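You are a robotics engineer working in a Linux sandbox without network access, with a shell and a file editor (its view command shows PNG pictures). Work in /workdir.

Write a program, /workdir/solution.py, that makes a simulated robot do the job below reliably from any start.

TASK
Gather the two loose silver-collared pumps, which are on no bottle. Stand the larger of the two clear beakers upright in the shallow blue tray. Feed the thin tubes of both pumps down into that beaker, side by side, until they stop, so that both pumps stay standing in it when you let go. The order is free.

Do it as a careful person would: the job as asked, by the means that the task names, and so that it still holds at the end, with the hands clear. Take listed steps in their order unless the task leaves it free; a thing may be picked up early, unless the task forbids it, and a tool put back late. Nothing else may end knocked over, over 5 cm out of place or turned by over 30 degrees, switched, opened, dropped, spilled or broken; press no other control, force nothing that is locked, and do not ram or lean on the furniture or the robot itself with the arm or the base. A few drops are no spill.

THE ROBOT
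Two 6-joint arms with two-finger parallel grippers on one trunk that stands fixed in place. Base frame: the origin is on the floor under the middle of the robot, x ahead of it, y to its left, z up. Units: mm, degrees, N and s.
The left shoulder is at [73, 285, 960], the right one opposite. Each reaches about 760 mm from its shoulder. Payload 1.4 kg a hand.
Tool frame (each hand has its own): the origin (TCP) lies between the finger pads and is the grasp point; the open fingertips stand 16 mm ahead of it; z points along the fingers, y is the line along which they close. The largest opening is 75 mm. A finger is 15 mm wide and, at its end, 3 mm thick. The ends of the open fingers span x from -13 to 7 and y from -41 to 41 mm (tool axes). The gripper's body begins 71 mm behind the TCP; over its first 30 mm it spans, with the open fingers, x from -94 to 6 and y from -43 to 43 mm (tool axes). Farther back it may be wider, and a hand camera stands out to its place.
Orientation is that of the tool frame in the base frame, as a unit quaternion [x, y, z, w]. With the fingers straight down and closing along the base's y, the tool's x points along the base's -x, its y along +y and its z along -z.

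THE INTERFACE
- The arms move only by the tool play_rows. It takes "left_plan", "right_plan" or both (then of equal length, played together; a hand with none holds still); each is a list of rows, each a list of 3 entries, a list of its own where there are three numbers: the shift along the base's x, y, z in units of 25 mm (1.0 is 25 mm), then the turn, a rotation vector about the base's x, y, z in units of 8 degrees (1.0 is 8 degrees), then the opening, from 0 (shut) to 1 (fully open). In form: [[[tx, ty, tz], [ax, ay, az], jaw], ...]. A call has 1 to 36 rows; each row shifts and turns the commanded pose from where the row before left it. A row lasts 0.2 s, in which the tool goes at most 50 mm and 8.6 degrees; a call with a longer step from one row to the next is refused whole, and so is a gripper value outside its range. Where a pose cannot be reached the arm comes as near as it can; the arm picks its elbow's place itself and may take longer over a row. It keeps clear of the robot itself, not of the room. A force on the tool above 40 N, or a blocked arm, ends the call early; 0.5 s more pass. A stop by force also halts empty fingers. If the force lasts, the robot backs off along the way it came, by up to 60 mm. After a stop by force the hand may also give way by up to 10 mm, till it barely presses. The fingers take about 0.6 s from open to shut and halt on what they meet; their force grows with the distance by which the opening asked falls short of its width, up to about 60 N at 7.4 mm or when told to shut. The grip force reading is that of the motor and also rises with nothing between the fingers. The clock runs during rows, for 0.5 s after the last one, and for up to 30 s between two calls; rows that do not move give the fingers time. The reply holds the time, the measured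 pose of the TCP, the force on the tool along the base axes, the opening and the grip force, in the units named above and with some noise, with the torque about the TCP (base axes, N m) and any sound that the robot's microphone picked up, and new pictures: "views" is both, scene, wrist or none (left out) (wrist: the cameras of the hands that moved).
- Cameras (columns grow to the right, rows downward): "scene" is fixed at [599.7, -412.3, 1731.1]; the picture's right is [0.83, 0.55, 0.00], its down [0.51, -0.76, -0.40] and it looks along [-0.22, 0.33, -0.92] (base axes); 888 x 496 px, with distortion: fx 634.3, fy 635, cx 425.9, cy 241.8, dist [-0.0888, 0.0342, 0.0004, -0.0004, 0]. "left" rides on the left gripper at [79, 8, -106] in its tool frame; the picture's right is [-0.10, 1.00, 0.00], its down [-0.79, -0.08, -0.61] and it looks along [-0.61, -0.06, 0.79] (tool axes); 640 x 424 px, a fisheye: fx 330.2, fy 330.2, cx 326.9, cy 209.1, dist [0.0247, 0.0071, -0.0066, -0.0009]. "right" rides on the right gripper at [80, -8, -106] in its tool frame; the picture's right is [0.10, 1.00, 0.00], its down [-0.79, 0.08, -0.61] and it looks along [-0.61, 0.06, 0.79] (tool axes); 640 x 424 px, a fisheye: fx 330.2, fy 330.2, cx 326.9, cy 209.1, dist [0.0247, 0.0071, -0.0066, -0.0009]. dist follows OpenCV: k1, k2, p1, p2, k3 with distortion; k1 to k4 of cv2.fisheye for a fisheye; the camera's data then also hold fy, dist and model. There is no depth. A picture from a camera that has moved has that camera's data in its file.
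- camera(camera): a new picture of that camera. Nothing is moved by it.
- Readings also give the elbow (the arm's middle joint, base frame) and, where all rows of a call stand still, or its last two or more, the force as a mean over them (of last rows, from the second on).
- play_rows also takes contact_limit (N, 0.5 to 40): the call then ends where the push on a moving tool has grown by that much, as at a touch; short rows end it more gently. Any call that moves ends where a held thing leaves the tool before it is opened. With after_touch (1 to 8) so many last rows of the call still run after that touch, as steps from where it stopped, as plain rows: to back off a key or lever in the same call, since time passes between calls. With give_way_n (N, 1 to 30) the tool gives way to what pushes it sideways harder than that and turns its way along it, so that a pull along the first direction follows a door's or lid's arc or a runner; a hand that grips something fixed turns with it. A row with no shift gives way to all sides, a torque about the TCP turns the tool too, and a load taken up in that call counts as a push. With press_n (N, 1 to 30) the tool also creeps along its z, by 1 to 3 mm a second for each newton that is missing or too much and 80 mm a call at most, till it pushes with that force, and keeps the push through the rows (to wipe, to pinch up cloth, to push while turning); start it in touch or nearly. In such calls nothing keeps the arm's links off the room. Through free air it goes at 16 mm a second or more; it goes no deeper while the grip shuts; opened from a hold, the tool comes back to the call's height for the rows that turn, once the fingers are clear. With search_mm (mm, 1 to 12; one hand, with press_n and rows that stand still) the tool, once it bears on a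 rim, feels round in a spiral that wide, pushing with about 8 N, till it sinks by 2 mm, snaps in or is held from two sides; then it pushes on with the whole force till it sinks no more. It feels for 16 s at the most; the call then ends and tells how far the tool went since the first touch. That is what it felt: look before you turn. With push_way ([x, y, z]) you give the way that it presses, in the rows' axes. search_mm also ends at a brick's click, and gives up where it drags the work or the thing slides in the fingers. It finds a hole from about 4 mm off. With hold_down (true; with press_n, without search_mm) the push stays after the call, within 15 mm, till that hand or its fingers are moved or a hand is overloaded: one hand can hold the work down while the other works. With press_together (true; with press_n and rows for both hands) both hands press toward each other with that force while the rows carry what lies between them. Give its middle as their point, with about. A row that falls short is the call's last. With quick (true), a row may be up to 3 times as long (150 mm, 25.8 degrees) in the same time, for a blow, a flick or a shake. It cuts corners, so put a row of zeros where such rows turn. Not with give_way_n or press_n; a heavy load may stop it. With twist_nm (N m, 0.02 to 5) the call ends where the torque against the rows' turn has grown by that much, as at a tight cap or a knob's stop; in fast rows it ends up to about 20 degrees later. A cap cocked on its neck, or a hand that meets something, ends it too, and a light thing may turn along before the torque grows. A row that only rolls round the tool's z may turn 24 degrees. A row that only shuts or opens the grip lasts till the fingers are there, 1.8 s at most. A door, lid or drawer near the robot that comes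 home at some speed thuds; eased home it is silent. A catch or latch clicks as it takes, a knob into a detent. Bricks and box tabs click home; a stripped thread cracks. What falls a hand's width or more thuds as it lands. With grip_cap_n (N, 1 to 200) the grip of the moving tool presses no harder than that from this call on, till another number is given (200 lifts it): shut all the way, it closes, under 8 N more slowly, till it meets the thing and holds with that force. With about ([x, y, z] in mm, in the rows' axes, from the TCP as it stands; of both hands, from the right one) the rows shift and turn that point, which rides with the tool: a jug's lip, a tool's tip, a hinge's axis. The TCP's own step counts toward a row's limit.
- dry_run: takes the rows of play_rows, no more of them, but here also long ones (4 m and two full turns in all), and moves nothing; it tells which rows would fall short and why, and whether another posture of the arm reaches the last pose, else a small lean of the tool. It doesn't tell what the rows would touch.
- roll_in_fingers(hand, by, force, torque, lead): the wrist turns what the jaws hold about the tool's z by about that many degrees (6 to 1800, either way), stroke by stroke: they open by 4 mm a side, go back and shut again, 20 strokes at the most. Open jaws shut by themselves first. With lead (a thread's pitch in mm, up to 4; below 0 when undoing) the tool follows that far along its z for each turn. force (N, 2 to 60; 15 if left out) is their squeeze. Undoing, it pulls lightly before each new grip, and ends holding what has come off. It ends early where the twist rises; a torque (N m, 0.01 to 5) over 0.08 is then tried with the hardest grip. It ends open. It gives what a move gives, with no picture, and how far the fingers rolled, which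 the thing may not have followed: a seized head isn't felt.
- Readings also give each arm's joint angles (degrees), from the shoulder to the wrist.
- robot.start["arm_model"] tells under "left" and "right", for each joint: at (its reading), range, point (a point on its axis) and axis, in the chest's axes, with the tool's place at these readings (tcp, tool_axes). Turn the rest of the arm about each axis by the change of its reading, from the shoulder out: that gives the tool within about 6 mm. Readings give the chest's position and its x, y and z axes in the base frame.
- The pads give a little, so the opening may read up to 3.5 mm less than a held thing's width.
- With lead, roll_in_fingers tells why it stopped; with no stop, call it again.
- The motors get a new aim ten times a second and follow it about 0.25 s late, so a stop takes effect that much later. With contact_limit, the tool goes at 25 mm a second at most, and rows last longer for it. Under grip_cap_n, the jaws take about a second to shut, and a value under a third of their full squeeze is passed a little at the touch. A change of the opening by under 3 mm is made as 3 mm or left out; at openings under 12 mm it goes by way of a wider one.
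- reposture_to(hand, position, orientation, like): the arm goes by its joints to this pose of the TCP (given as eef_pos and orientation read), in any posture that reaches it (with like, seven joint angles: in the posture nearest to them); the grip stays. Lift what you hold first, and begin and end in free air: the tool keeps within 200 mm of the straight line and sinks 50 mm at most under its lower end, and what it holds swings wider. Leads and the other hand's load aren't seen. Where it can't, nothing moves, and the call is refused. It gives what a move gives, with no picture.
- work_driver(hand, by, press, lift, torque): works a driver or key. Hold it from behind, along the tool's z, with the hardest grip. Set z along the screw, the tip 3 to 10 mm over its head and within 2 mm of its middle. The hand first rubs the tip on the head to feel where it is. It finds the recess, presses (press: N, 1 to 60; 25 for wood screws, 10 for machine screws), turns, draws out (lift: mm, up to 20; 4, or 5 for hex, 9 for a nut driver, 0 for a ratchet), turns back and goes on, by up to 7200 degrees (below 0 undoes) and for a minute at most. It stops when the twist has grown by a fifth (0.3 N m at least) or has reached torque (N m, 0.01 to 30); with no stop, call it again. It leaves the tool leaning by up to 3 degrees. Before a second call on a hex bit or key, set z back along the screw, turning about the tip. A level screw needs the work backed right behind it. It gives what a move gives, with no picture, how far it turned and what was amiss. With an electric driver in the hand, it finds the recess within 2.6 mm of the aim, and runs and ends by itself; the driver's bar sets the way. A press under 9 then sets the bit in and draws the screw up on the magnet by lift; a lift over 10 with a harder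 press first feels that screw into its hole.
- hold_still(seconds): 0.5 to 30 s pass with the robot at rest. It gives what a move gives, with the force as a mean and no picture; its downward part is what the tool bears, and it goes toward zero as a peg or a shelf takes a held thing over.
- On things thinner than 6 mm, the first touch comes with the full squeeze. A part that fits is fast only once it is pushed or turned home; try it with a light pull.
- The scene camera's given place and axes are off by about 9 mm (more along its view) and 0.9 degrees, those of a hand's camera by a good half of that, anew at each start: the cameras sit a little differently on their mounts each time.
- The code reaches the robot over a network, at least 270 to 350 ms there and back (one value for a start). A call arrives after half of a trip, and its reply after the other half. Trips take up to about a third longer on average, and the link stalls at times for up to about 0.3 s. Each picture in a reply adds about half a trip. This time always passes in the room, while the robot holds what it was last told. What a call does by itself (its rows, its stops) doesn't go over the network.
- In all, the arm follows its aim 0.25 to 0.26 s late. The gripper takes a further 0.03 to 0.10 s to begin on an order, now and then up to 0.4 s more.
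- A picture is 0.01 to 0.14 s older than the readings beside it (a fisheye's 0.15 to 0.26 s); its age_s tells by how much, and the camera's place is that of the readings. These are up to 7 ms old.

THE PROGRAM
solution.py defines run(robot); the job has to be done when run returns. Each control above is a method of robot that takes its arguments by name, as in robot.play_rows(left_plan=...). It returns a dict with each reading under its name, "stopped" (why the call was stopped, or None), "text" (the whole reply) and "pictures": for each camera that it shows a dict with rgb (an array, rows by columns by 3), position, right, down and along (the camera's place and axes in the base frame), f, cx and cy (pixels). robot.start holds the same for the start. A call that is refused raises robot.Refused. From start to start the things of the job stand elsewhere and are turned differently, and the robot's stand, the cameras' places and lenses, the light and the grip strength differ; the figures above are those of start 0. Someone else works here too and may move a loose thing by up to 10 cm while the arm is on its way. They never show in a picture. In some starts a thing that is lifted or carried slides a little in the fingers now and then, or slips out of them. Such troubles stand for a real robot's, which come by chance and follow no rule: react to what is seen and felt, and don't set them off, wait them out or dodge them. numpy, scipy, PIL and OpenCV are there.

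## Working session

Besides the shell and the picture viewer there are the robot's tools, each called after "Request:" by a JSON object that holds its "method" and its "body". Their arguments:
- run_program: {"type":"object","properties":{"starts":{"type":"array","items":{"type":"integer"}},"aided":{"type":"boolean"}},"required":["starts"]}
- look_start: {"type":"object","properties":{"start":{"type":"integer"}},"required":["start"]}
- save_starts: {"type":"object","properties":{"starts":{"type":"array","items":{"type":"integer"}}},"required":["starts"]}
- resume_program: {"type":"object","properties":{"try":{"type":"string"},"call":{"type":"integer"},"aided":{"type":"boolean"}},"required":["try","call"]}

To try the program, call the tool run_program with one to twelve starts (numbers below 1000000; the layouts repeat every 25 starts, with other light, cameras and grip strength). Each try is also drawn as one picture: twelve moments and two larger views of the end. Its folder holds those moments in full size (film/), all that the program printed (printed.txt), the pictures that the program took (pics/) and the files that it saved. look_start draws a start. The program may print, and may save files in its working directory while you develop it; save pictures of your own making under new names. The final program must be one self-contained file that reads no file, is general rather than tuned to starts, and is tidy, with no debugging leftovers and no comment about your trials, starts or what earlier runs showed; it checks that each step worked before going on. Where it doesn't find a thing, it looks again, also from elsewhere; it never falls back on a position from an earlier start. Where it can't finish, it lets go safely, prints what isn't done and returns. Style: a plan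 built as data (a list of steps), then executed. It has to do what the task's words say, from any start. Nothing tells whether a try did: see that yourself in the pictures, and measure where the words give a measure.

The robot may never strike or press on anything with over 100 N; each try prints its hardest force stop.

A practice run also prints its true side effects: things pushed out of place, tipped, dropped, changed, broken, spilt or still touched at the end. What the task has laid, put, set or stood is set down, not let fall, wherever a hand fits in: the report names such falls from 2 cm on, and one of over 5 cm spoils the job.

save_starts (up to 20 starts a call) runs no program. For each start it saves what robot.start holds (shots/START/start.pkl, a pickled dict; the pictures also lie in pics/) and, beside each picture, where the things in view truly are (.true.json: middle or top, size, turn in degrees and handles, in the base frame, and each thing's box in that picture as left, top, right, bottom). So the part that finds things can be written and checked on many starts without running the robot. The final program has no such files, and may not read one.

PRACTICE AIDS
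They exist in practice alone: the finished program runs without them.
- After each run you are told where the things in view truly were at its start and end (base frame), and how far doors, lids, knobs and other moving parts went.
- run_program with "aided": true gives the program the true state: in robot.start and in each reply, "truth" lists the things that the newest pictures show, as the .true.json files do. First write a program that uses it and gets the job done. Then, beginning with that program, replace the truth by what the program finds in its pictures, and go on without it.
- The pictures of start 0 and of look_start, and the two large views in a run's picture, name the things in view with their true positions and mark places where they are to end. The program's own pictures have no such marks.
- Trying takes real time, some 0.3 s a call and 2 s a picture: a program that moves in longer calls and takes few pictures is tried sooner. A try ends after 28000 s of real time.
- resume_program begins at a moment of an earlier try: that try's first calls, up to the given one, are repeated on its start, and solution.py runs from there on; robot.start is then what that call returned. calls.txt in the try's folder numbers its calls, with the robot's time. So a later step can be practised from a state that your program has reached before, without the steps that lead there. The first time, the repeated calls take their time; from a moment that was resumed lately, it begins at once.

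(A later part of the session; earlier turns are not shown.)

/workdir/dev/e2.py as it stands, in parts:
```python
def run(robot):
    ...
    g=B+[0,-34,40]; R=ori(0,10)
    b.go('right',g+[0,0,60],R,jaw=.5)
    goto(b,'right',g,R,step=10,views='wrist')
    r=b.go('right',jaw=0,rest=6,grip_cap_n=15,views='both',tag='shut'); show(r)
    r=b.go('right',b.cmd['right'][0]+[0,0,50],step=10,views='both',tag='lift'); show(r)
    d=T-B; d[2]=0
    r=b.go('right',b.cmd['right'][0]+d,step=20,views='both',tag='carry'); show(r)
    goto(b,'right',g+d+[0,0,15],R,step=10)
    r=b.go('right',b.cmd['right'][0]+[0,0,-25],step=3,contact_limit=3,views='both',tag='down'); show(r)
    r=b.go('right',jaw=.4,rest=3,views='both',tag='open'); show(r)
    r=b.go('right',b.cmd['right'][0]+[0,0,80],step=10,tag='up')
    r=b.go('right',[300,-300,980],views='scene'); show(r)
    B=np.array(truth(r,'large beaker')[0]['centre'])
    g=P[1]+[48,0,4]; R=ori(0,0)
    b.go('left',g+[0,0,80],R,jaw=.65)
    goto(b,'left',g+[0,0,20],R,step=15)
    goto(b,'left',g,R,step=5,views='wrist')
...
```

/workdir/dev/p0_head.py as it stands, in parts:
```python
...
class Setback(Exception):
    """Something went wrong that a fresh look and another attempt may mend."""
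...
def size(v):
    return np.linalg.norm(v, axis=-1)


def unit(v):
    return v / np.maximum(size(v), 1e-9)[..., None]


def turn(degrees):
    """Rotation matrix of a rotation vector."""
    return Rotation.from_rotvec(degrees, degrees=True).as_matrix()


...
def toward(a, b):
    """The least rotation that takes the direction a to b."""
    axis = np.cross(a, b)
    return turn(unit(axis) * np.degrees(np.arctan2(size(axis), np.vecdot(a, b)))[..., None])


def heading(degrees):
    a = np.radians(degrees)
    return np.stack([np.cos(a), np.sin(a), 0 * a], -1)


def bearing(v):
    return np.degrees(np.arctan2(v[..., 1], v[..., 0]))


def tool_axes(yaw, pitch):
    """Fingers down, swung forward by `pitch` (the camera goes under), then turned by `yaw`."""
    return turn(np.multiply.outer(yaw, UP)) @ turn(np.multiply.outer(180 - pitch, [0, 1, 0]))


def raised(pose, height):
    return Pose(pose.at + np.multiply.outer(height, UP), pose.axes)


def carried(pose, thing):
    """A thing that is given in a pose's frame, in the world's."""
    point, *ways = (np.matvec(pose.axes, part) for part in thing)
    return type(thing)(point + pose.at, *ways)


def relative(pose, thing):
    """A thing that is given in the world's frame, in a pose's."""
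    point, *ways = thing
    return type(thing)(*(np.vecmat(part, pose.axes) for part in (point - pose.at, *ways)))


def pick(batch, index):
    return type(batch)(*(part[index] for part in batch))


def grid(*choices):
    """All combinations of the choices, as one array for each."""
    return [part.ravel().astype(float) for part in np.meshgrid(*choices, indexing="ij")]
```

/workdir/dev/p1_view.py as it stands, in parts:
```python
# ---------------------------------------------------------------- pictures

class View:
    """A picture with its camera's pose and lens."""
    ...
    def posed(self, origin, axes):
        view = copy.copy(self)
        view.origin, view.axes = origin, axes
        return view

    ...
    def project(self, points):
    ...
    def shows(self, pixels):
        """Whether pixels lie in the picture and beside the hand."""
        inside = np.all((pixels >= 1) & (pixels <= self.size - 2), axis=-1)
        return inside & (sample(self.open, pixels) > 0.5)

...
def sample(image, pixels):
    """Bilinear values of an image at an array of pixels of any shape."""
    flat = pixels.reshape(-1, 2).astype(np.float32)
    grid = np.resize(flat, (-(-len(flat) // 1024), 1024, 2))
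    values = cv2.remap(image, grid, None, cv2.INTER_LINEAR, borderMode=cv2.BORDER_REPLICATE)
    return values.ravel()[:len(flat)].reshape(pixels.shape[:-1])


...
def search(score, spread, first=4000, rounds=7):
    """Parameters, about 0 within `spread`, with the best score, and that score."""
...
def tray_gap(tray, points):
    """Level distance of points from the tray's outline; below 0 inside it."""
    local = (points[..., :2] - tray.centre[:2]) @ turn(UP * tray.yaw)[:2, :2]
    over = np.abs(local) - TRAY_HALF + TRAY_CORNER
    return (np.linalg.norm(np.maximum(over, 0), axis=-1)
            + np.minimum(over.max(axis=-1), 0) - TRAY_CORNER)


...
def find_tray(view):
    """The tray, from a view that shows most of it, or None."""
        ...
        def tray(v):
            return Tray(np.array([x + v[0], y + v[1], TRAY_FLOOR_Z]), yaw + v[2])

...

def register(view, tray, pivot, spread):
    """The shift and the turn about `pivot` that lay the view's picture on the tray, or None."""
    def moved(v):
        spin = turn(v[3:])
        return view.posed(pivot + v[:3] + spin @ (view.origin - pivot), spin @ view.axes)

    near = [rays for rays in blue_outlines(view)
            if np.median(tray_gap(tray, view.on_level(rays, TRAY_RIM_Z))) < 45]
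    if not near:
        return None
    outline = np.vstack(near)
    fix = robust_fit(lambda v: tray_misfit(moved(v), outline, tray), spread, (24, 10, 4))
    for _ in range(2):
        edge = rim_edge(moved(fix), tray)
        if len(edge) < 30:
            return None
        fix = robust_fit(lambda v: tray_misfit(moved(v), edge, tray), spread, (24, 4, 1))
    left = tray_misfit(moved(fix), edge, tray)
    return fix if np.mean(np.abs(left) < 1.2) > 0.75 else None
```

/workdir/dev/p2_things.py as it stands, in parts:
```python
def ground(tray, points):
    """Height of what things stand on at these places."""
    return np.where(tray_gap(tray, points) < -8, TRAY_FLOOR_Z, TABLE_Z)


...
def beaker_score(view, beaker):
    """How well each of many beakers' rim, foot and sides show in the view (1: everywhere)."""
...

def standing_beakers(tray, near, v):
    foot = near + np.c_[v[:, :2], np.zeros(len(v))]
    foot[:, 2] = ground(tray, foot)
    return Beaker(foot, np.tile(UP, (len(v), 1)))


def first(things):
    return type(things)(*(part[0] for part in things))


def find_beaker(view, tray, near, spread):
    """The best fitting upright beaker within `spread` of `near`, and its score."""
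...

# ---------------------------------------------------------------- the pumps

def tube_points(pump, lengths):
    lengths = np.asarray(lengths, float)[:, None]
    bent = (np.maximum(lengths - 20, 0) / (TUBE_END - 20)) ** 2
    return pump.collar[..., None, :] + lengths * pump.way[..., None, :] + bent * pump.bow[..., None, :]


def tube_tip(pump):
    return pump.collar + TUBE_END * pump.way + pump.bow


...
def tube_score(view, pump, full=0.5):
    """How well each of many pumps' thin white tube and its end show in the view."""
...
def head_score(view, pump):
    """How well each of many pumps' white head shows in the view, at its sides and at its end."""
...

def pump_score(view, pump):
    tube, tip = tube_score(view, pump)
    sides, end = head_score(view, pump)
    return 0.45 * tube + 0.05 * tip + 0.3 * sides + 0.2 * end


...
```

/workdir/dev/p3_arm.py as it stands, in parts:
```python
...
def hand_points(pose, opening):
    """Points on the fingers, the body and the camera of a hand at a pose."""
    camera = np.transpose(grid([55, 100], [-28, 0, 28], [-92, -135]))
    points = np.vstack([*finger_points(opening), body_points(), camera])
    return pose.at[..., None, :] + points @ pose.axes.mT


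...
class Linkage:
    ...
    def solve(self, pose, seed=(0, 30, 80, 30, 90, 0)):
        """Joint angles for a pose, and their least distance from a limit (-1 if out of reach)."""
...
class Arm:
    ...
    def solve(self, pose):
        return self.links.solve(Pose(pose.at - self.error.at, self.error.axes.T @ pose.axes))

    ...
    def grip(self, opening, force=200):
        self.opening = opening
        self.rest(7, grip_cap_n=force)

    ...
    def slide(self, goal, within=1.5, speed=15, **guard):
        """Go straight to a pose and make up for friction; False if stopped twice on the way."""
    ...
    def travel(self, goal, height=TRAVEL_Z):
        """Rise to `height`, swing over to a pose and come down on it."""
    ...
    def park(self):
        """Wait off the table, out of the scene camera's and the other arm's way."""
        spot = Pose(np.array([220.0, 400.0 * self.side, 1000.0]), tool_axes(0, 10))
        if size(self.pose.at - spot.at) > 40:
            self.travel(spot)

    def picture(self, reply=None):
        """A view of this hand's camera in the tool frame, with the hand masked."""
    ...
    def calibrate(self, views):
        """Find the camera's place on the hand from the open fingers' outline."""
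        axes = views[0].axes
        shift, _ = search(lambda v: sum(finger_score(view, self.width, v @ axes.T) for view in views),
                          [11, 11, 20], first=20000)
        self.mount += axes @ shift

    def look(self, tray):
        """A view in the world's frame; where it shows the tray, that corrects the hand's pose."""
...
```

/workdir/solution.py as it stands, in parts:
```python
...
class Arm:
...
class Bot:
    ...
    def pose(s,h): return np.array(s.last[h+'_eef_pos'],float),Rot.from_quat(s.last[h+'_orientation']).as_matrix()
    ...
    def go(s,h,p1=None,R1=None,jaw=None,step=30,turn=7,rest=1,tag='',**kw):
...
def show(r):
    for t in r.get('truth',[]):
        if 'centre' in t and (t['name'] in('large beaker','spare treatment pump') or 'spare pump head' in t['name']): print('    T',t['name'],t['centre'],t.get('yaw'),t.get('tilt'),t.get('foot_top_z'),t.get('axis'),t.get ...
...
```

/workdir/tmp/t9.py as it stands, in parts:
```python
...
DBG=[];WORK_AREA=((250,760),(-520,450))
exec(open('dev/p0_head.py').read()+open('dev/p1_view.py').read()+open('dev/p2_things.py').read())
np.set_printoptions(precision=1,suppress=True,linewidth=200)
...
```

```bash
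cd /workdir; python3 - <<'E'
s=open('dev/p2_things.py').read()
s=s.replace('''def first(things):
    return type(things)(*(part[0] for part in things))


''','')
i=s.index("def standing_beakers"); j=s.index("# ---------------------------------------------------------------- the pumps")
s=s[:i]+'''def best_fit(shapes, score, spread, **effort):
    """The best scoring of a family of shapes, and its score."""
    best, value = search(lambda v: score(shapes(v)), spread, **effort)
    return pick(shapes(best[None]), 0), value


def fit_beaker(view, tray, near, spread):
    """The upright beaker within `spread` of `near` that fits best, and its score."""
    def shapes(v):
        foot = near + np.c_[v, np.zeros(len(v))]
        foot[:, 2] = ground(tray, foot)
        return Beaker(foot, np.tile(UP, (len(v), 1)))

    return best_fit(shapes, lambda beakers: beaker_score(view, beakers), spread,
                    first=int(2000 + np.prod(spread) / 3))


def fit_held_beaker(view, beaker):
    """The beaker that fits best when it may have slid or swung about its rim, and its score."""
    def shapes(v):
        axis = turn(np.c_[v[:, 3:], np.zeros(len(v))]) @ beaker.axis
        return Beaker(beaker.foot + v[:, :3] + BEAKER_H * (beaker.axis - axis), axis)

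    return best_fit(shapes, lambda beakers: beaker_score(view, beakers), [8, 8, 12, 12, 12],
                    first=10000, rounds=10)


'''+s[j:]
i=s.index("def pump_score")
s=s[:i]+'''def pump_score(views, pump):
    """How well each of many pumps shows in the views (1: wholly in all of them)."""
    parts = [(*tube_score(view, pump), *head_score(view, pump)) for view in views]
    return np.array([0.45, 0.05, 0.3, 0.2]) @ np.mean(parts, axis=0)


def fit_lying_pump(view, tray, head, yaw, spread_mm, spread_deg):
    """The flat lying pump with its head near `head` that fits best, and its score."""
    def shapes(v):
        way = heading(yaw + v[:, 2])
        collar = head + np.c_[v[:, :2], np.zeros(len(v))] + 22 * way
        collar[:, 2] = ground(tray, collar) + COLLAR_R
        return Pump(collar, way, np.cross(UP, way) * np.clip(v[:, 3:], -8, 8))

    return best_fit(shapes, lambda pumps: pump_score([view], pumps),
                    [spread_mm, spread_mm, spread_deg, 7], first=6000, rounds=9)


def refit_lying_pump(view, tray, pump, spread):
    return fit_lying_pump(view, tray, pump.collar - 22 * pump.way, bearing(pump.way), spread, 8)


def fit_held_pump(views, pump, spread):
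    """The hanging pump within `spread` of the given one that fits best, and its score."""
    sides = toward(UP, pump.way).T[:2]

    def shapes(v):
        way = unit(pump.way + v[:, 3:5] @ sides / TUBE_END)
        return Pump(pump.collar + v[:, :3], way, np.clip(v[:, 5:], -8, 8) @ sides)

    return best_fit(shapes, lambda pumps: pump_score(views, pumps), [spread] * 5 + [6, 6],
                    first=30000, rounds=14)


def fit_standing_pump(views, beaker, others):
    """The pump leaning in the beaker, apart from `others`, that fits best, and its score."""
    def shapes(v):
        out, lean = heading(v[:, 0]), np.radians(31 + v[:, 1:2])
        side, way = np.cross(UP, out), -np.sin(lean) * out - np.cos(lean) * UP
        tip = beaker.foot + (BEAKER_FLOOR + 1) * UP + (v[:, 2:3] - 27) * out + v[:, 3:4] * side
        bow = np.clip(v[:, 4:5], -8, 8) * side + np.clip(v[:, 5:6], -8, 8) * np.cross(side, way)
        return Pump(tip - TUBE_END * way - bow, way, bow)

    def score(pumps):
        return pump_score(views, pumps) - sum(size(pumps.collar - other.collar) < 20 for other in others)

    return best_fit(shapes, score, [180, 9, 7, 14, 6, 6], first=30000, rounds=12)


def on_no_bottle(view, pump):
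    """Whether the wood or the tray shows close beside a lying pump."""
    side = np.cross(UP, pump.way)
    beside = tube_points(pump, np.linspace(-30, 70, 11))[:, None] + np.array([[-16], [16]]) * side
    return np.mean(np.abs(sample(view.tint, view.project(beside))) > 0.08) > 0.1


def find_lying_pumps(view, tray):
    """The loose pumps that lie in view in the work area, the clearest first."""
    x, y = np.meshgrid(*(np.arange(-half, half, 2.0) for half in WORK_AREA))
    points = np.stack([x + tray.centre[0], y + tray.centre[1], np.full_like(x, TABLE_Z + COLLAR_R)], -1)
    pixels = view.project(points)
    light = cv2.morphologyEx(sample(view.light, pixels), cv2.MORPH_TOPHAT, np.ones((15, 15)))
    white = ((light > 0.7) & view.shows(pixels)).astype(np.uint8)
    blobs = cv2.GaussianBlur(light * cv2.morphologyEx(white, cv2.MORPH_OPEN, np.ones((5, 5))), (0, 0), 3)
    fits = []
    for head in points[(blobs == cv2.dilate(blobs, np.ones((11, 11)))) & (blobs > 0.35)]:
        pump, score = fit_lying_pump(view, tray, head, 0, 6, 180)
        if score > 0.45 and on_no_bottle(view, pump):
            fits.append(refit_lying_pump(view, tray, pump, 6))
    return distinct([pump for pump, score in sorted(fits, key=lambda fit: -fit[1]) if score > 0.6])


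def distinct(pumps):
    """The pumps without those that repeat an earlier one."""
    return [pump for k, pump in enumerate(pumps)
            if all(size(pump.collar - other.collar) > 20 for other in pumps[:k])]


'''
open('dev/p2_things.py','w').write(s)
E
cat > dev/p4_job.py <<'E'
# ---------------------------------------------------------------- what is known of the table

def pump_points(pump):
    """Points along a pump, and its radius at each."""
    lengths = np.linspace(HEAD_END + 6, TUBE_END, 25)
    return tube_points(pump, lengths), np.interp(lengths, [-24, -10, 10, 12, 22], [9, 13, 13, 5, 2])


class Bench:
    """The two arms, and the tray, the beaker and the pumps as last seen."""

    def __init__(self, robot):
        self.robot = robot
        self.arms = [Arm(robot, name) for name in ("left", "right")]
        self.tray = self.beaker = None
        self.lying, self.standing = [], []

    def prepare(self):
        for arm in self.arms:
            first = arm.picture(self.robot.start)
            arm.park()
            arm.calibrate([first, arm.picture()])

    def other(self, arm):
        return next(one for one in self.arms if one is not arm)

    def overview(self):
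        """A view of the scene camera; where it shows the tray, that is placed anew."""
        view = View(self.robot.camera(camera="scene")["pictures"]["scene"])
        self.tray = find_tray(view) or self.tray
        if self.tray is None:
            raise Setback("the tray is not in sight")
        fix = register(view, self.tray, self.tray.centre, np.repeat([12.0, 0.5], 3))
        return view if fix is None else shifted(view, self.tray.centre, fix)

    def survey(self):
        """Find all things anew."""
        for arm in self.arms:
            arm.park()
        view = self.overview()
        beaker, score = fit_beaker(view, self.tray, self.tray.centre, WORK_AREA)
        self.beaker = beaker if score > 0.4 else None
        self.lying = find_lying_pumps(view, self.tray)[:2]
        self.standing = []
        while self.beaker and len(self.lying) + len(self.standing) < 2:
            pump, score = fit_standing_pump([view], self.beaker, self.standing)
            if score < 0.4:
                break
            self.standing.append(pump)

    def room(self, points, but=None):
        """How far each set of points keeps from the table and its things, except one."""
        z = points[..., 2]
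        rim = np.maximum(np.abs(tray_gap(self.tray, points) + 3) - 3, 0)
        gaps = [z - ground(self.tray, points) + 12, np.hypot(rim, np.maximum(z - TRAY_RIM_Z, 0))]
        if self.beaker and self.beaker is not but:
            wall = size((points - self.beaker.foot)[..., :2]) - BEAKER_R
            gaps.append(np.hypot(np.maximum(wall, 0), np.maximum(z - self.beaker.foot[2] - BEAKER_H, 0)))
        for pump in self.lying + self.standing:
            if pump is not but:
                gaps += [size(points - point) - radius for point, radius in zip(*pump_points(pump))]
        return np.min([gap.min(axis=-1) for gap in gaps], axis=0)


# ---------------------------------------------------------------- choosing poses

def merit(arm, poses, room):
    """How good poses are by their reach and their room; minus infinity where one is lacking."""
    margin = arm.solve(poses)[1]
    return np.where((margin > Arm.MARGIN) & (room > 0.5),
                    0.5 * np.minimum(margin, 16) + np.minimum(room, 12), -np.inf)


def choose(arms, merits, what):
    """The arm and the index with the best of `merits(arm)`."""
    values = np.array([merits(arm) for arm in arms])
    if values.max() == -np.inf:
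        raise Setback(f"there is no way to {what}")
    which, index = np.unravel_index(values.argmax(), values.shape)
    return arms[which], index


def take(bench, arm, thing, grip_of, refit, opening, force, widths):
    """Come down on a thing in stages, looking at each, and grip it."""
    arm.opening = opening
    arm.travel(raised(grip_of(thing), 110))
    for spread, height in ((20, 35), (8, 0)):
        thing = refit(arm.look(bench.tray), thing, spread)
        goal = raised(grip_of(thing), height)
        arm.slide(raised(goal, 15), within=4)
        if not arm.slide(goal, **GENTLY) and size(arm.pose.at - goal.at) > 5:
            raise Setback("the hand met something on its way down")
    arm.grip(0, force)
    if not widths[0] < arm.width < widths[1]:
        raise Setback(f"the fingers shut to {arm.width} mm")
    arm.held = relative(arm.pose, thing)


def check_hold(arm, widths):
    if not widths[0] < arm.width < widths[1]:
        arm.held = None
        raise Setback("the thing slipped from the fingers")


def let_go(arm, opening, back):
    """Open the fingers and draw the hand back along them."""
    arm.grip(opening)
    arm.held = None
    arm.slide(Pose(arm.pose.at - back * arm.pose.axes[:, 2], arm.pose.axes), within=15, speed=12)


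# ---------------------------------------------------------------- moving the beaker

GENTLY = {"contact_limit": 10}
WALL_WIDTHS = (2, 12)  # what the opening reads on the beaker's wall
PINCH_OPENING = 40
CARRY = 42


def pinches(foot, side, yaw, pitch):
    """Poses that take the wall of an upright beaker, which stands to one side of the hand."""
    axes = tool_axes(yaw, pitch)
    wall = foot + (BEAKER_H - 10) * UP - np.asarray(side)[..., None] * (BEAKER_R - 1) * axes[..., 1]
    return Pose(wall - axes @ [-3, 0, 4], axes)


def spot_in_tray(bench):
    """The free place for the beaker that is nearest to the tray's middle."""
    x, y = grid(np.arange(-60, 61, 10), np.arange(-40, 41, 10))
    feet = bench.tray.centre + np.c_[x, y, 0 * x] @ turn(UP * bench.tray.yaw).T
    rings = feet[:, None] + BEAKER_R * heading(np.arange(0, 360, 20)) + 13 * UP
    return feet[np.argmax(np.minimum(bench.room(rings, but=bench.beaker), 20) - 0.02 * np.hypot(x, y))]


def stand_beaker(bench):
    """Pinch the beaker's wall, carry it over the tray's rim and set it down in the tray."""
    if bench.beaker is None:
        raise Setback("the large beaker is not in sight")
    side, yaw, pitch, swing = grid([-1, 1], np.arange(-60, 61, 15), [10, 20, 30], [-30, 0, 30])
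    spot = spot_in_tray(bench)

    def merits(arm):
        ends = [pinches(bench.beaker.foot, side, yaw, pitch), pinches(spot, side, yaw + swing, pitch)]
        rooms = [bench.room(hand_points(end, PINCH_OPENING), but=bench.beaker) for end in ends]
        each = [merit(arm, raised(end, up), room) for end, room in zip(ends, rooms) for up in (0, CARRY)]
        aside = np.abs(bearing(bench.tray.centre - bench.beaker.foot) / 3 - yaw)
        away = size(bench.beaker.foot - arm.links.points[0])
        return np.min(each, axis=0) - 0.05 * pitch - 0.02 * (np.abs(swing) + aside + away)

    def refit(view, beaker, spread):
        beaker, score = fit_beaker(view, bench.tray, beaker.foot, [spread, spread])
        if score < 0.45:
            raise Setback("the beaker is not where it was")
        return beaker

    def measure():
        check_hold(arm, WALL_WIDTHS)
        view = arm.look(bench.tray)
        beaker, score = fit_held_beaker(view, carried(arm.pose, arm.held))
        if score > 0.45:
            arm.held = relative(arm.pose, beaker)

    def over(foot, height, angle):
        """The pose that holds the beaker upright at a height over a place."""
        axes = tool_axes(angle, pitch[k])
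        axes = toward(axes @ arm.held.axis, UP) @ axes
        return Pose(foot + height * UP - axes @ arm.held.foot, axes)

    arm, k = choose(bench.arms, merits, "take the beaker")
    take(bench, arm, bench.beaker, lambda beaker: pinches(beaker.foot, side[k], yaw[k], pitch[k]),
         refit, PINCH_OPENING, 15, WALL_WIDTHS)
    home = carried(arm.pose, arm.held).foot
    arm.slide(raised(arm.pose, CARRY), within=5, speed=12)
    measure()
    arm.slide(over(home, CARRY, yaw[k]), within=5)
    arm.slide(over(spot, CARRY - 4, yaw[k] + swing[k]), within=5, speed=25)
    measure()
    arm.slide(over(spot, 12, yaw[k] + swing[k]), within=3, **GENTLY)
    measure()
    arm.slide(over(spot, -1, yaw[k] + swing[k]), **GENTLY)
    let_go(arm, 30, 55)


# ---------------------------------------------------------------- moving the pumps

COLLAR_WIDTHS = (21, 31)  # what the opening reads on a pump's collar
COLLAR_OPENING = 50
RELEASE_OPENING = 37
ENTRY = 135  # the tube's height over the beaker's floor before it is fed in


def collar_grips(pump, flip, pitch):
    """Poses that take a lying pump's collar; with `flip` 180 its tube is on the camera's side."""
    axes = tool_axes(bearing(pump.way) + flip, pitch)
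    return Pose(pump.collar - axes @ [0, 0, 6.5], axes)


def grip_merits(bench, arm, pump, flip, pitch, but):
    poses = collar_grips(pump, flip, pitch)
    room = bench.room(hand_points(poses, COLLAR_OPENING), but=but)
    return merit(arm, poses, room) - 0.15 * np.abs(pitch)


def take_pump(bench, arm, pump, flip, pitch):
    def refit(view, seen, spread):
        seen, score = refit_lying_pump(view, bench.tray, seen, spread)
        if score < 0.45:
            raise Setback("the pump is not where it was")
        return seen

    take(bench, arm, pump, lambda seen: collar_grips(seen, flip, pitch), refit,
         COLLAR_OPENING, 20, COLLAR_WIDTHS)
    bench.lying = [one for one in bench.lying if one is not pump]


def feed_ways(bench):
    """Ways to feed a tube in: the hand's yaw, the pump's lean and the tip's place on the floor."""
    yaw, lean, aside = grid(np.arange(-90, 91, 15), [14, 19, 24], [-16, -8, 0, 8, 16])
    tips = (bench.beaker.foot + BEAKER_FLOOR * UP + aside[:, None] * heading(yaw + 90)
            - np.sqrt(23 ** 2 - aside[:, None] ** 2) * heading(yaw))
    return yaw, lean, tips


def feed_poses(held, yaw, lean, tip, height):
    """Poses that hold a pump, leaning away from the hand, with its tip at a height over `tip`."""
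    axes = tool_axes(yaw, 90 - lean)
    chord = tube_tip(held) - held.collar
    axes = toward(axes @ chord, axes[..., 0]) @ axes
    inward = 20 * min(height / BEAKER_H, 1) * heading(yaw)
    return Pose(tip + height * UP + inward - axes @ tube_tip(held), axes)


def feed_merits(bench, arm, held):
    yaw, lean, tips = feed_ways(bench)
    each = []
    for height in (0, 25, ENTRY):
        poses = feed_poses(held, yaw, lean, tips, height)
        room = bench.room(hand_points(poses, RELEASE_OPENING), but=bench.beaker)
        points, radii = pump_points(carried(poses, held))
        for pump in bench.standing:
            for point, radius in zip(*pump_points(pump)):
                room = np.minimum(room, (size(points - point) - radii - radius).min(axis=-1) + 4)
        each.append(merit(arm, poses, room))
    off_centre = np.abs(np.vecdot(tips - bench.beaker.foot, heading(yaw + 90)))
    return np.min(each, axis=0) + 0.15 * lean - 0.15 * off_centre - 0.03 * np.abs(yaw + 45 * arm.side)


def watch(bench, worker):
    """Views of the beaker from the other hand, at two places, and from the scene camera."""
    arm = bench.other(worker)
    yaw = -arm.side * np.arange(25, 96, 10.0)
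    axes = tool_axes(yaw, np.full_like(yaw, 33))
    poses = Pose(bench.beaker.foot + 260 * UP - 185 * heading(yaw), axes)
    apart = size(hand_points(poses, FULL_OPENING)[:, :, None] - hand_points(worker.pose, 40)).min(axis=(1, 2))
    fit = np.flatnonzero((arm.solve(poses)[1] > Arm.MARGIN) & (apart > 55))
    if not len(fit):
        raise Setback("the other hand finds no place to watch from")
    arm.opening = FULL_OPENING
    views = []
    for k in sorted({fit[0], fit[-1]}, key=lambda k: size(poses.at[k] - arm.pose.at)):
        arm.travel(pick(poses, k))
        views.append(arm.look(bench.tray))
    return views + [bench.overview()]


def feed_pump(bench, arm):
    """Feed the held pump's tube down to the beaker's floor, watched from the side, and let go."""
    def goal(height):
        return feed_poses(arm.held, yaw[k], lean[k], tips[k], height)

    def measure(spread):
        check_hold(arm, COLLAR_WIDTHS)
        pump, score = fit_held_pump(watch(bench, arm), carried(arm.pose, arm.held), spread)
        if score < 0.2:
            raise Setback("the held pump does not show")
        arm.held = relative(arm.pose, pump)

    yaw, lean, tips = feed_ways(bench)
    _, k = choose([arm], lambda one: feed_merits(bench, one, arm.held), "feed the tube in")
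    arm.travel(goal(ENTRY), height=TRAVEL_Z + 70)
    measure(22)
    arm.slide(goal(ENTRY - 25), within=3)
    arm.slide(goal(40), within=3, **GENTLY)
    measure(8)
    arm.slide(goal(0), **GENTLY)
    measure(5)
    arm.slide(goal(-1), **GENTLY)
    let_go(arm, RELEASE_OPENING, 70)
    watch(bench, arm)
    bench.other(arm).park()


def turn_pump(bench, pump):
    """Lay a pump, which no hand can take with the tube on its camera's side, where one can."""
    x, y, way, pitch = grid([-30, 0, 30], [-260, -220, -180, 180, 220, 260], np.arange(0, 360, 15), [0, 10, 20])
    collars = np.c_[bench.tray.centre[:2] + np.c_[x, y], np.full_like(x, TABLE_Z + COLLAR_R)]
    laid = Pump(collars, heading(way), 0 * collars)
    points, radii = pump_points(laid)
    on_table = (np.abs(points[..., 0] - bench.tray.centre[0]) < 90).all(axis=1)
    free = np.minimum(bench.room(points, but=pump), 25)
    later = np.max([grip_merits(bench, arm, laid, 180, np.full_like(x, 5), pump) for arm in bench.arms], axis=0)

    def merits(arm):
        here = Pump(*(np.tile(part, (len(x), 1)) for part in pump))
        both = [grip_merits(bench, arm, one, 0, pitch, pump) for one in (here, laid)]
        value = np.min([*both, later], axis=0) + free - 0.01 * size(collars - pump.collar)
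        return np.where(on_table & (free > 18), value, -np.inf)

    arm, k = choose(bench.arms, merits, "turn the pump round")
    take_pump(bench, arm, pump, 0, pitch[k])
    goal = collar_grips(pick(laid, k), 0, pitch[k])
    arm.travel(raised(goal, 30), height=TABLE_Z + 70)
    check_hold(arm, COLLAR_WIDTHS)
    arm.look(bench.tray)
    arm.slide(goal, **GENTLY)
    let_go(arm, RELEASE_OPENING, 50)


def stand_pump(bench):
    """Take a lying pump and stand it in the beaker; if none lies right for that, turn one."""
    if not bench.lying:
        raise Setback("no loose pump is in sight")
    which, pitch = grid(range(len(bench.lying)), [-5, 0, 5, 10, 15])
    pumps = [bench.lying[int(n)] for n in which]

    def merits(arm):
        values = []
        for pump, angle in zip(pumps, pitch):
            value = grip_merits(bench, arm, pump, 180, angle, pump)
            if value > -np.inf:
                value += feed_merits(bench, arm, relative(collar_grips(pump, 180, angle), pump)).max()
            values.append(value)
        return values

    try:
        arm, k = choose(bench.arms, merits, "take a pump")
    except Setback:
        turn_pump(bench, bench.lying[0])
    else:
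        take_pump(bench, arm, pumps[k], 180, pitch[k])
        feed_pump(bench, arm)


# ---------------------------------------------------------------- the plan

Step = namedtuple("Step", "name act done")


def beaker_in_tray(bench):
    return bench.beaker is not None and tray_gap(bench.tray, bench.beaker.foot) < -BEAKER_R - 5


PLAN = [
    Step("stand the large beaker in the tray", stand_beaker, beaker_in_tray),
    Step("stand the first pump in the beaker", stand_pump, lambda bench: len(bench.standing) >= 1),
    Step("stand the second pump in the beaker", stand_pump, lambda bench: len(bench.standing) >= 2),
]


def run(robot):
    bench = Bench(robot)
    bench.prepare()
    for _ in range(8):
        try:
            bench.survey()
            left = [step for step in PLAN if not step.done(bench)]
            if not left:
                print("The job is done.")
                return
            left[0].act(bench)
        except Setback as setback:
            print("Setback:", setback)
            for arm in bench.arms:
                arm.grip(50)
    print("Not done")
E
python3 - <<'E'
s=open('/workdir/dev/p1_view.py').read()
s=s.replace('''def register(view, tray, pivot, spread):
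    """The shift and the turn about `pivot` that lay the view's picture on the tray, or None."""
    def moved(v):
        spin = turn(v[3:])
        return view.posed(pivot + v[:3] + spin @ (view.origin - pivot), spin @ view.axes)
''','''def shifted(view, pivot, fix):
    spin = turn(fix[3:])
    return view.posed(pivot + fix[:3] + spin @ (view.origin - pivot), spin @ view.axes)


def register(view, tray, pivot, spread):
    """The shift and the turn about `pivot` that lay the view's picture on the tray, or None."""
    def moved(v):
        return shifted(view, pivot, v)
''')
open('/workdir/dev/p1_view.py','w').write(s)
E
cat > dev/dbg.py <<'E'


# ======== debugging harness (not part of the final program)
import pickle as _pk, time as _tm, traceback as _tb
np.set_printoptions(precision=1, suppress=True, linewidth=200)
_LOG=[]; _S={'truth':[],'n':0,'tt':None,'t':0}
class _Spy:
    def __init__(s,r): s._r=r; s.start=r.start; s.Refused=r.Refused; s._see(r.start)
    def _see(s,rep):
        _S['t']=rep.get('clock',_S['t'])
        if rep.get('truth'):
            _S['truth']=rep['truth']
            for t in rep['truth']:
                if t['name']=='pump tray' and 'centre' in t: _S['tt']=t
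        if rep.get('pictures'): _S['pic']=rep['pictures']
        if rep.get('stopped'): print('  #%d STOP'%_S['n'],str(rep['stopped'])[:150])
        for k in rep:
            if 'sound' in k or 'heard' in k: print('  #%d'%_S['n'],k,rep[k])
        return rep
    def __getattr__(s,n):
        def f(**k):
            _S['n']+=1
            return s._see(getattr(s._r,n)(**k))
        return f
def _true(name):
    b=_S.get('bench'); tt=_S['tt']
    if not tt or not b or b.tray is None: return []
    Rz=turn(UP*((b.tray.yaw-tt['yaw']+90)%180-90)); c=np.array([*tt['centre'][:2],TRAY_FLOOR_Z])
    w=lambda p:Rz@(np.array(p)-c)+b.tray.centre
    T=[t for t in _S['truth'] if 'centre' in t]
    if name=='beaker': return [(w(t['centre']),t['tilt']) for t in T if t['name']=='large beaker']
    out=[]
    for t in T:
        if 'spare pump head' in t['name']:
            a=Rz@unit(np.array(t['axis'])); out.append(Pump(w(t['centre'])+25.5*a,a,np.zeros(3)))
    return out
def _err(x):
    if isinstance(x,Beaker):
        T=_true('beaker'); return 'foot %s'%x.foot+(' err %s tilt %.0f/%s'%(x.foot+44*x.axis-T[0][0],np.degrees(np.arccos(min(1,x.axis[2]))),T[0][1]) if T else '')
    T=_true('pump'); o='collar %s brg %.0f el %.0f bow %.0f'%(x.collar,bearing(x.way),np.degrees(np.arcsin(x.way[2])),size(x.bow))
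    if T:
        t=min(T,key=lambda t:size(t.collar-x.collar)); o+=' err %s way %s'%(x.collar-t.collar,113*(x.way-t.way))
    return o
_pics={}
_vi=View.__init__
def _vinit(s,p):
    _vi(s,p); s.n=_S['n']; _pics[s.n,'scene' if not s.fisheye else 'hand',len(_pics)]=p; s.key=len(_pics)-1
View.__init__=_vinit
def _lite(a):
    if isinstance(a,View): return ('view',a.key,a.origin,a.axes,np.packbits(a.open>0.5))
    if isinstance(a,list): return [_lite(x) for x in a]
    if isinstance(a,tuple) and hasattr(a,'_fields'): return (type(a).__name__,*a)
    if isinstance(a,tuple): return [_lite(x) for x in a]
    return a
_depth=[0]
def _wrap(name,show):
    f=globals()[name]
    def g(*a,**k):
        _depth[0]+=1; t=_tm.time()
        try: r=f(*a,**k)
        finally: _depth[0]-=1
        if not _depth[0]:
            _LOG.append(dict(f=name,n=_S['n'],a=_lite(list(a)),r=_lite(r),tb=_true('beaker'),tp=_lite(_true('pump'))))
            s=show(r,a)
            if s: print('  #%d t%.0f %s %s (%.1fs)'%(_S['n'],_S['t'],name,s,_tm.time()-t))
        return r
    globals()[name]=g
for _n in ('fit_beaker','fit_held_beaker','refit_lying_pump','fit_held_pump','fit_standing_pump'):
    _wrap(_n,lambda r,a:'%.2f %s'%(r[1],_err(r[0])))
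_wrap('find_lying_pumps',lambda r,a:' | '.join(map(_err,r)) or 'none')
_wrap('register',lambda r,a:(str(r) if a[0].fisheye or r is None else ''))
_bi=Bench.__init__
def _binit(s,r): _bi(s,r); _S['bench']=s
Bench.__init__=_binit
_sl=Arm.slide
def _slide(s,goal,within=1.5,*a,**k):
    n=_S['n']; r=_sl(s,goal,within,*a,**k)
    if within<2 or not r: print('  #%d slide %s calls %d miss %s ok %s w %.1f'%(_S['n'],s.name,_S['n']-n,s.pose.at-goal.at,r,s.width))
    return r
Arm.slide=_slide
_ch=choose
def choose(arms,merits,what):
    t=_tm.time(); a,k=_ch(arms,merits,what); import sys; L=sys._getframe(1).f_locals
    print('CHOOSE',what,a.name,{n:round(float(L[n][k])) for n in('side','yaw','pitch','swing','lean','aside','x','y','way','which','opening') if n in L and np.ndim(L[n])==1},'%.1fs'%(_tm.time()-t))
    return a,k
_run=run
def run(robot):
    try: _run(_Spy(robot))
    except Exception: print(_tb.format_exc())
    finally:
        print('calls',_S['n'],'pics',len(_pics),'clock',_S['t'])
        P=[{**p,'rgb':cv2.imencode('.png',np.asarray(p['rgb']))[1],'n':k[0]} for k,p in _pics.items()]
        _pk.dump((P,_LOG),open('log.pkl','wb'))
E
cat > dev/build.sh <<'E'
#!/bin/bash
cd /workdir; cat dev/p[0-9]*.py > solution.py
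[ "$1" = final ] || cat dev/dbg.py >> solution.py
python3 -m pyflakes solution.py 2>/dev/null; python3 -c "import ast;ast.parse(open('/workdir/solution.py').read())"; wc -l solution.py
E
chmod +x dev/build.sh; dev/build.sh; df -h /workdir | tail -1
```

```text
1158 solution.py
/dev/vda        252G  1.7G   80G   2% /
```

Request:
{"method": "run_program", "body": {"starts": [0], "aided": true}}

```text
start 0: the program ran to its end; ended at 439 s after 177 calls; force stops 0; side effects: large beaker was let fall 2 cm into its place; picture: runs/006_start0/film.png
truly, at the start (base frame, mm): large beaker middle [502.0, -284.0, 824.0], turned 2.0 degrees; pump tray top [481.0, -52.0, 784.0], turned 174.0 degrees; spare treatment pump middle [468.0, -200.0, 793.0], turned -90.0 degrees; beaker top [502.0, -284.0, 784.0], turned 2.0 degrees; spare treatment pump middle [403.0, 110.0, 793.0], turned 90.0 degrees; pump tray middle [481.0, -52.0, 791.0], turned 174.0 degrees; second spare pump head middle [475.0, 110.0, 793.0], slid to -0.0 (shut 0.0, open 5.0); first spare pump head middle [395.0, -200.0, 793.0], slid to -0.0 (shut 0.0, open 5.0); round bottle middle [667.0, 61.0, 799.0], turned 2.0 degrees
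truly, at the end (base frame, mm): large beaker middle [485.0, -60.0, 828.0], turned 8.0 degrees; pump tray top [481.0, -52.0, 784.0], turned 174.0 degrees; spare treatment pump middle [451.0, -279.0, 793.0], turned -179.0 degrees; beaker top [485.0, -60.0, 788.0], turned 8.0 degrees; spare treatment pump middle [490.0, -63.0, 846.0], turned -30.0 degrees; first spare pump head middle [450.0, -207.0, 793.0], slid to -0.0 (shut 0.0, open 5.0); second spare pump head middle [516.0, -87.0, 910.0], slid to -0.0 (shut 0.0, open 5.0); pump tray middle [481.0, -52.0, 791.0], turned 174.0 degrees; round bottle middle [708.0, -84.0, 799.0], turned 103.0 degrees; drip tray middle [725.0, -445.0, 791.0], turned -90.0 degrees; treatment pump middle [718.0, -81.0, 799.0], turned 103.0 degrees; round bottle middle [667.0, 61.0, 799.0], turned 2.0 degrees; clear round bottle pump head middle [789.0, -65.0, 799.0], slid to -0.0 (shut 0.0, open 5.0); overcap middle [787.0, -65.0, 799.0], turned 103.0 degrees; round bottle middle [705.0, 61.0, 799.0], turned 2.0 degrees; lotion sample bottle middle [777.0, -497.0, 846.0], turned -90.0 degrees
truly, parts that move: second spare pump head slides from 0 (shut) to 5 (open) mm: -0 at the start, -0 to -0 on the way, -0 at the end; first spare pump head slides from 0 (shut) to 5 (open) mm: -0 at the start, -0 to -0 on the way, -0 at the end; clear square bottle pump head slides from 0 (shut) to 5 (open) mm: -0 at the start, -0 to -0 on the way, -0 at the end; clear lotion sample bottle pump head slides from 0 (shut) to 5 (open) mm: -0 at the start, -0 to -0 on the way, -0 at the end; clear round bottle pump head slides from 0 (shut) to 5 (open) mm: -0 at the start, -0 to -0 on the way, -0 at the end
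117 STOP stopped in row 3 (left hand): the force on the tool changed by as much as was asked; the commanded pose now lies on the row's line, as far along as th
  #118 STOP stopped in row 3 (left hand): the force on the tool changed by as much as was asked; the commanded pose now lies on the row's line, as far along as th
  #118 slide left calls 2 miss [-2.1 -0.6  1.4] ok False w 50.0
CHOOSE feed the tube in left {'yaw': -45, 'lean': 24} 0.3s
  #123 t301 register [-5.7  3.4 -1.8  0.5  1.1 -0.6] (0.1s)
  #125 t308 register [ 7.4 -1.6 -0.1 -0.7 -1.  -0.9] (0.1s)
  #126 t308 fit_held_pump 0.64 collar [ 507.   -93.1 1029.3] brg 142 el -64 bow 5 err [ 0.8  1.2 -1.6] way [-6.8 -3.7  1.2] (0.8s)
  #130 t319 register [ 0.4 -0.6  0.2  0.  -0.1 -0. ] (0.1s)
  #132 t324 register [-7.   3.3 -0.2  0.5  1.   1. ] (0.2s)
  #133 t324 fit_held_pump 0.48 collar [510.4 -89.5 932.1] brg 132 el -65 bow 8 err [-1.2 -0.1  0.2] way [-4.5 -2.8  0.3] (0.8s)
  #134 slide left calls 1 miss [-0.7 -0.3  0. ] ok True w 25.9
  #136 t332 register [ 0.9  0.4  0.8 -0.   0.4  0.3] (0.1s)
  #138 t339 register [ 7.2 -5.3 -1.4 -0.3 -1.4 -1. ] (0.1s)
  #139 t339 fit_held_pump 0.55 collar [505.1 -80.7 891.1] brg 143 el -64 bow 3 err [0.6 0.9 0.1] way [-4.2 -2.8  0.7] (0.8s)
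  #141 slide left calls 2 miss [1.2 0.5 0.5] ok True w 25.9
  #145 t352 register [ 0.2  0.1  0.4  0.1 -0.  -0.1] (0.1s)
  #147 t358 register [-8.7  5.3  0.7  0.4  1.1  0.9] (0.1s)
  #153 t379 fit_beaker 0.67 foot [490.7 -64.  784. ] err [1.7 0.4 0. ] tilt 0/0 (0.7s)
  #153 t379 find_lying_pumps collar [ 424.4 -202.6  793. ] brg -1 el -0 bow 6 err [1.7 1.1 0. ] way [-0.  -0.5 -0. ] (0.5s)
  #153 t379 fit_standing_pump 0.56 collar [501.8 -85.1 893.1] brg 135 el -63 bow 11 err [-8.9 -1.8  5.4] way [ 2.8 -1.2 -1.5] (0.3s)
CHOOSE turn the pump round right {'pitch': 0, 'x': -30, 'y': -180, 'way': 270} 1.8s
  #156 t392 register [ 1.9 -0.5  2.2 -0.5 -0.1  1.1] (0.1s)
  #156 t392 refit_lying_pump 0.97 collar [ 424.5 -202.6  793. ] brg -1 el -0 bow 6 err [1.8 1.  0. ] way [-0.  -0.1 -0. ] (0.1s)
  #162 slide right calls 5 miss [6.6 0.  2.8] ok True w 50.0
  #163 t404 register [-0.5 -0.4 -0.7 -0.1 -0.  -0.1] (0.1s)
  #163 t404 refit_lying_pump 0.97 collar [ 424.3 -202.9  793. ] brg -0 el -0 bow 5 err [1.7 0.8 0. ] way [ 0.   0.4 -0. ] (0.1s)
  #165 slide right calls 1 miss [-1.2  0.5 -0.5] ok True w 50.0
  #170 t423 register None (0.0s)
  #175 slide right calls 5 miss [ 1.3 -0.   1. ] ok True w 25.9
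Not done
calls 177 pics 44 clock 438.9
```

```bash
cd /workdir; cut -c1-175 runs/006_start0/printed.txt | head -95; ls runs/006_start0
```

```text
  #5 t11 fit_beaker 0.69 foot [ 503.9 -286.6  780. ] err [0.9 2.1 0. ] tilt 0/0 (0.6s)
  #5 t11 find_lying_pumps collar [ 424.3 -202.5  793. ] brg -1 el -0 bow 5 err [1.7 1.1 0. ] way [-0.  -0.2 -0. ] | collar [454.9 105.8 793. ] brg 179 el 0 bow 6 err [-0.7 -0.
CHOOSE take the beaker right {'side': -1, 'yaw': 30, 'pitch': 20, 'swing': 0} 0.4s
  #7 t21 register [ 0.  -3.6 -0.1 -3.7 -0.4  0.3] (0.1s)
  #7 t21 fit_beaker 0.47 foot [ 502.6 -287.4  780. ] err [-0.4  1.3  0. ] tilt 0/0 (0.1s)
  #14 slide right calls 5 miss [3.1 0.2 2.8] ok True w 40.0
  #15 t37 register [ 0.4 -0.  -0.2 -0.   0.  -0.1] (0.1s)
  #15 t37 fit_beaker 0.14 foot [ 498.1 -287.3  780. ] err [65.3 21.5  0. ] tilt 0/0 (0.1s)
Setback: the beaker is not where it was
  #20 t50 fit_beaker 0.72 foot [ 434.2 -307.3  780. ] err [1.1 1.6 0. ] tilt 0/0 (0.6s)
  #20 t50 find_lying_pumps collar [ 424.1 -202.6  793. ] brg -1 el -0 bow 7 err [1.4 1.2 0. ] way [-0.  -1.1 -0. ] | collar [454.8 105.9 793. ] brg 179 el 0 bow 6 err [-0.7 -0
CHOOSE take the beaker right {'side': 1, 'yaw': 15, 'pitch': 10, 'swing': 0} 0.4s
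  #22 t57 register [-1.6  1.9  0.7  0.3  0.7  0.7] (0.1s)
  #22 t57 fit_beaker 0.67 foot [ 433.3 -307.6  780. ] err [0.3 1.3 0. ] tilt 0/0 (0.1s)
  #28 slide right calls 3 miss [1.2 0.2 0.3] ok True w 40.0
  #29 t71 register [ 0.3 -0.3  0.2 -0.1  0.2 -0. ] (0.1s)
  #29 t71 fit_beaker 0.41 foot [ 432. -306.  780.] err [-1.1  2.9  0. ] tilt 0/0 (0.1s)
Setback: the beaker is not where it was
  #34 t82 fit_beaker 0.72 foot [ 433.8 -307.2  780. ] err [1.  1.6 0. ] tilt 0/0 (0.6s)
  #34 t82 find_lying_pumps collar [ 424.2 -202.5  793. ] brg -1 el -0 bow 6 err [1.6 1.2 0. ] way [-0.  -0.7 -0. ] | collar [454.8 105.9 793. ] brg 179 el 0 bow 6 err [-0.7 -0
CHOOSE take the beaker right {'side': -1, 'yaw': 30, 'pitch': 10, 'swing': 0} 0.4s
  #36 t90 register [ 2.2 -0.8 -0.3 -0.1 -0.8  0. ] (0.1s)
  #36 t90 fit_beaker 0.54 foot [ 433.6 -307.2  780. ] err [0.7 1.6 0. ] tilt 0/0 (0.1s)
  #42 slide right calls 5 miss [-0.   0.   0.2] ok True w 40.0
  #43 t103 register [-0.3  0.5 -0.1  0.1 -0.1  0.1] (0.1s)
  #43 t103 fit_beaker 0.41 foot [ 433.6 -310.1  780. ] err [ 0.7 -1.3  0. ] tilt 0/0 (0.1s)
Setback: the beaker is not where it was
  #48 t115 fit_beaker 0.71 foot [ 433.8 -307.1  780. ] err [0.9 1.7 0. ] tilt 0/0 (0.6s)
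  #48 t115 find_lying_pumps collar [ 424.2 -202.6  793. ] brg -1 el -0 bow 6 err [1.5 1.1 0. ] way [-0.  -0.7 -0. ] | collar [454.8 105.9 793. ] brg 179 el 0 bow 6 err [-0.7 -
CHOOSE take the beaker right {'side': 1, 'yaw': 15, 'pitch': 10, 'swing': 0} 0.4s
  #50 t122 register [-2.4  0.8 -0.1  0.1  0.7 -0.1] (0.1s)
  #50 t122 fit_beaker 0.67 foot [ 433.3 -307.4  780. ] err [0.4 1.4 0. ] tilt 0/0 (0.1s)
  #56 slide right calls 4 miss [-0.7  0.3 -1.1] ok True w 40.0
  #57 t136 register [ 0.8  0.3  0.2  0.  -0.  -0.1] (0.1s)
  #57 t136 fit_beaker 0.44 foot [ 432.8 -307.2  780. ] err [-0.1  1.6  0. ] tilt 0/0 (0.1s)
Setback: the beaker is not where it was
  #62 t147 fit_beaker 0.71 foot [ 434.2 -307.3  780. ] err [1.3 1.5 0. ] tilt 0/0 (0.7s)
  #62 t147 find_lying_pumps collar [ 424.2 -202.5  793. ] brg -1 el -0 bow 6 err [1.6 1.2 0. ] way [-0.  -0.5 -0. ] | collar [454.9 105.9 793. ] brg 179 el 0 bow 6 err [-0.7 -
CHOOSE take the beaker right {'side': -1, 'yaw': 30, 'pitch': 10, 'swing': 0} 0.4s
  #64 t156 register [ 1.2 -1.4  0.1 -0.1 -0.6  0. ] (0.1s)
  #64 t156 fit_beaker 0.60 foot [ 433.3 -307.2  780. ] err [0.5 1.6 0. ] tilt 0/0 (0.1s)
  #71 slide right calls 5 miss [3.3 1.8 4.3] ok True w 40.0
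  #72 t170 register [ 0.6 -0.3  0.4 -0.  -0.   0. ] (0.1s)
  #72 t170 fit_beaker 0.44 foot [ 434.7 -310.3  780. ] err [ 1.9 -1.5  0. ] tilt 0/0 (0.1s)
Setback: the beaker is not where it was
  #77 t182 fit_beaker 0.71 foot [ 433.9 -307.   780. ] err [1.  1.7 0. ] tilt 0/0 (0.6s)
  #77 t182 find_lying_pumps collar [ 424.1 -202.5  793. ] brg -1 el -0 bow 7 err [1.4 1.2 0. ] way [-0.  -1.1 -0. ] | collar [454.8 106.  793. ] brg 179 el 0 bow 6 err [-0.8  
CHOOSE take the beaker right {'side': -1, 'yaw': 30, 'pitch': 10, 'swing': 0} 0.4s
  #79 t190 register [-0.7  0.2 -0.1 -0.  -0.1 -0.1] (0.1s)
  #79 t190 fit_beaker 0.58 foot [ 433.1 -307.2  780. ] err [0.2 1.5 0. ] tilt 0/0 (0.1s)
  #81 slide right calls 1 miss [ 0.2  0.  -0.1] ok True w 40.0
  #82 t196 register [ 0.6  0.7 -0.3  0.  -0.1  0.2] (0.1s)
  #82 t196 fit_beaker 0.46 foot [ 432.6 -307.4  780. ] err [-0.3  1.4  0. ] tilt 0/0 (0.1s)
  #88 slide right calls 5 miss [2.5 1.3 1.8] ok True w 40.0
  #91 t215 register [-0.1 -0.5 -0.4 -0.   0.2 -0.1] (0.1s)
  #91 t215 fit_held_beaker 0.48 foot [ 440.4 -306.4  820.6] err [ 2.8  0.7 -1.4] tilt 0/2 (0.2s)
  #94 t223 register [ 5.3 -4.3 -0.5 -0.1 -1.6  0.1] (0.1s)
  #94 t223 fit_held_beaker 0.50 foot [492.2 -57.1 826.2] err [5.3 0.2 0.2] tilt 3/2 (0.2s)
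  #95 STOP stopped in row 2 (right hand): the force on the tool changed by as much as was asked; the commanded pose now lies on the row's line, as far along as t
  #96 STOP stopped in row 3 (right hand): the force on the tool changed by as much as was asked; the commanded pose now lies on the row's line, as far along as t
  #96 slide right calls 2 miss [ 9.6  2.1 22.5] ok False w 5.0
  #97 t227 register [-0.2  0.1 -0.8 -0.   0.   0. ] (0.1s)
  #97 t227 fit_held_beaker 0.54 foot [488.8 -58.2 813.4] err [ 1.2 -0.8  0.3] tilt 3/3 (0.3s)
  #98 STOP stopped in row 3 (right hand): the force on the tool changed by as much as was asked; the commanded pose now lies on the row's line, as far along as t
  #99 STOP stopped in row 3 (right hand): the force on the tool changed by as much as was asked; the commanded pose now lies on the row's line, as far along as t
  #99 slide right calls 2 miss [-0.2 -2.1 24.2] ok False w 5.0
  #103 t244 fit_beaker 0.66 foot [488.5 -64.9 784. ] err [ 0.5 -0.4  0. ] tilt 0/0 (0.7s)
  #103 t244 find_lying_pumps collar [ 424.4 -202.5  793. ] brg -1 el -0 bow 6 err [1.7 1.1 0. ] way [-0.  -0.4 -0. ] | collar [454.9 105.8 793. ] brg 179 el 0 bow 6 err [-0.7 
CHOOSE take a pump left {'pitch': 0, 'which': 1} 1.8s
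  #106 t256 register [ 5.8 -8.1  1.   0.7 -2.7 -1. ] (0.1s)
  #106 t256 refit_lying_pump 0.72 collar [456.3 105.9 793. ] brg 179 el 0 bow 7 err [ 0.7 -0.   0. ] way [0.  0.3 0. ] (0.1s)
  #113 STOP stopped in row 2 (left hand): the force on the tool changed by as much as was asked; the commanded pose now lies on the row's line, as far along as th
  #114 STOP stopped in row 2 (left hand): the force on the tool changed by as much as was asked; the commanded pose now lies on the row's line, as far along as th
  #114 slide left calls 4 miss [-1.1  0.1 -2.3] ok False w 50.0
  #115 t272 register [ 0.   0.4 -0.2  0.  -0.  -0. ] (0.1s)
  #115 t272 refit_lying_pump 0.73 collar [455.3 105.9 793. ] brg 179 el 0 bow 6 err [-0.4 -0.1  0. ] way [0.  0.2 0. ] (0.1s)
  #117 STOP stopped in row 3 (left hand): the force on the tool changed by as much as was asked; the commanded pose now lies on the row's line, as far along as th
  #118 STOP stopped in row 3 (left hand): the force on the tool changed by as much as was asked; the commanded pose now lies on the row's line, as far along as th
  #118 slide left calls 2 miss [-2.1 -0.6  1.4] ok False w 50.0
CHOOSE feed the tube in left {'yaw': -45, 'lean': 24} 0.3s
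  #123 t301 register [-5.7  3.4 -1.8  0.5  1.1 -0.6] (0.1s)
  #125 t308 register [ 7.4 -1.6 -0.1 -0.7 -1.  -0.9] (0.1s)
  #126 t308 fit_held_pump 0.64 collar [ 507.   -93.1 1029.3] brg 142 el -64 bow 5 err [ 0.8  1.2 -1.6] way [-6.8 -3.7  1.2] (0.8s)
  #130 t319 register [ 0.4 -0.6  0.2  0.  -0.1 -0. ] (0.1s)
  #132 t324 register [-7.   3.3 -0.2  0.5  1.   1. ] (0.2s)
  #133 t324 fit_held_pump 0.48 collar [510.4 -89.5 932.1] brg 132 el -65 bow 8 err [-1.2 -0.1  0.2] way [-4.5 -2.8  0.3] (0.8s)
  #134 slide left calls 1 miss [-0.7 -0.3  0. ] ok True w 25.9
  #136 t332 register [ 0.9  0.4  0.8 -0.   0.4  0.3] (0.1s)
  #138 t339 register [ 7.2 -5.3 -1.4 -0.3 -1.4 -1. ] (0.1s)
  #139 t339 fit_held_pump 0.55 collar [505.1 -80.7 891.1] brg 143 el -64 bow 3 err [0.6 0.9 0.1] way [-4.2 -2.8  0.7] (0.8s)
  #141 slide left calls 2 miss [1.2 0.5 0.5] ok True w 25.9
  #145 t352 register [ 0.2  0.1  0.4  0.1 -0.  -0.1] (0.1s)
  #147 t358 register [-8.7  5.3  0.7  0.4  1.1  0.9] (0.1s)
  #153 t379 fit_beaker 0.67 foot [490.7 -64.  784. ] err [1.7 0.4 0. ] tilt 0/0 (0.7s)
  #153 t379 find_lying_pumps collar [ 424.4 -202.6  793. ] brg -1 el -0 bow 6 err [1.7 1.1 0. ] way [-0.  -0.5 -0. ] (0.5s)
calls.txt
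film
film.png
log.pkl
pics
printed.txt
solution.py
```

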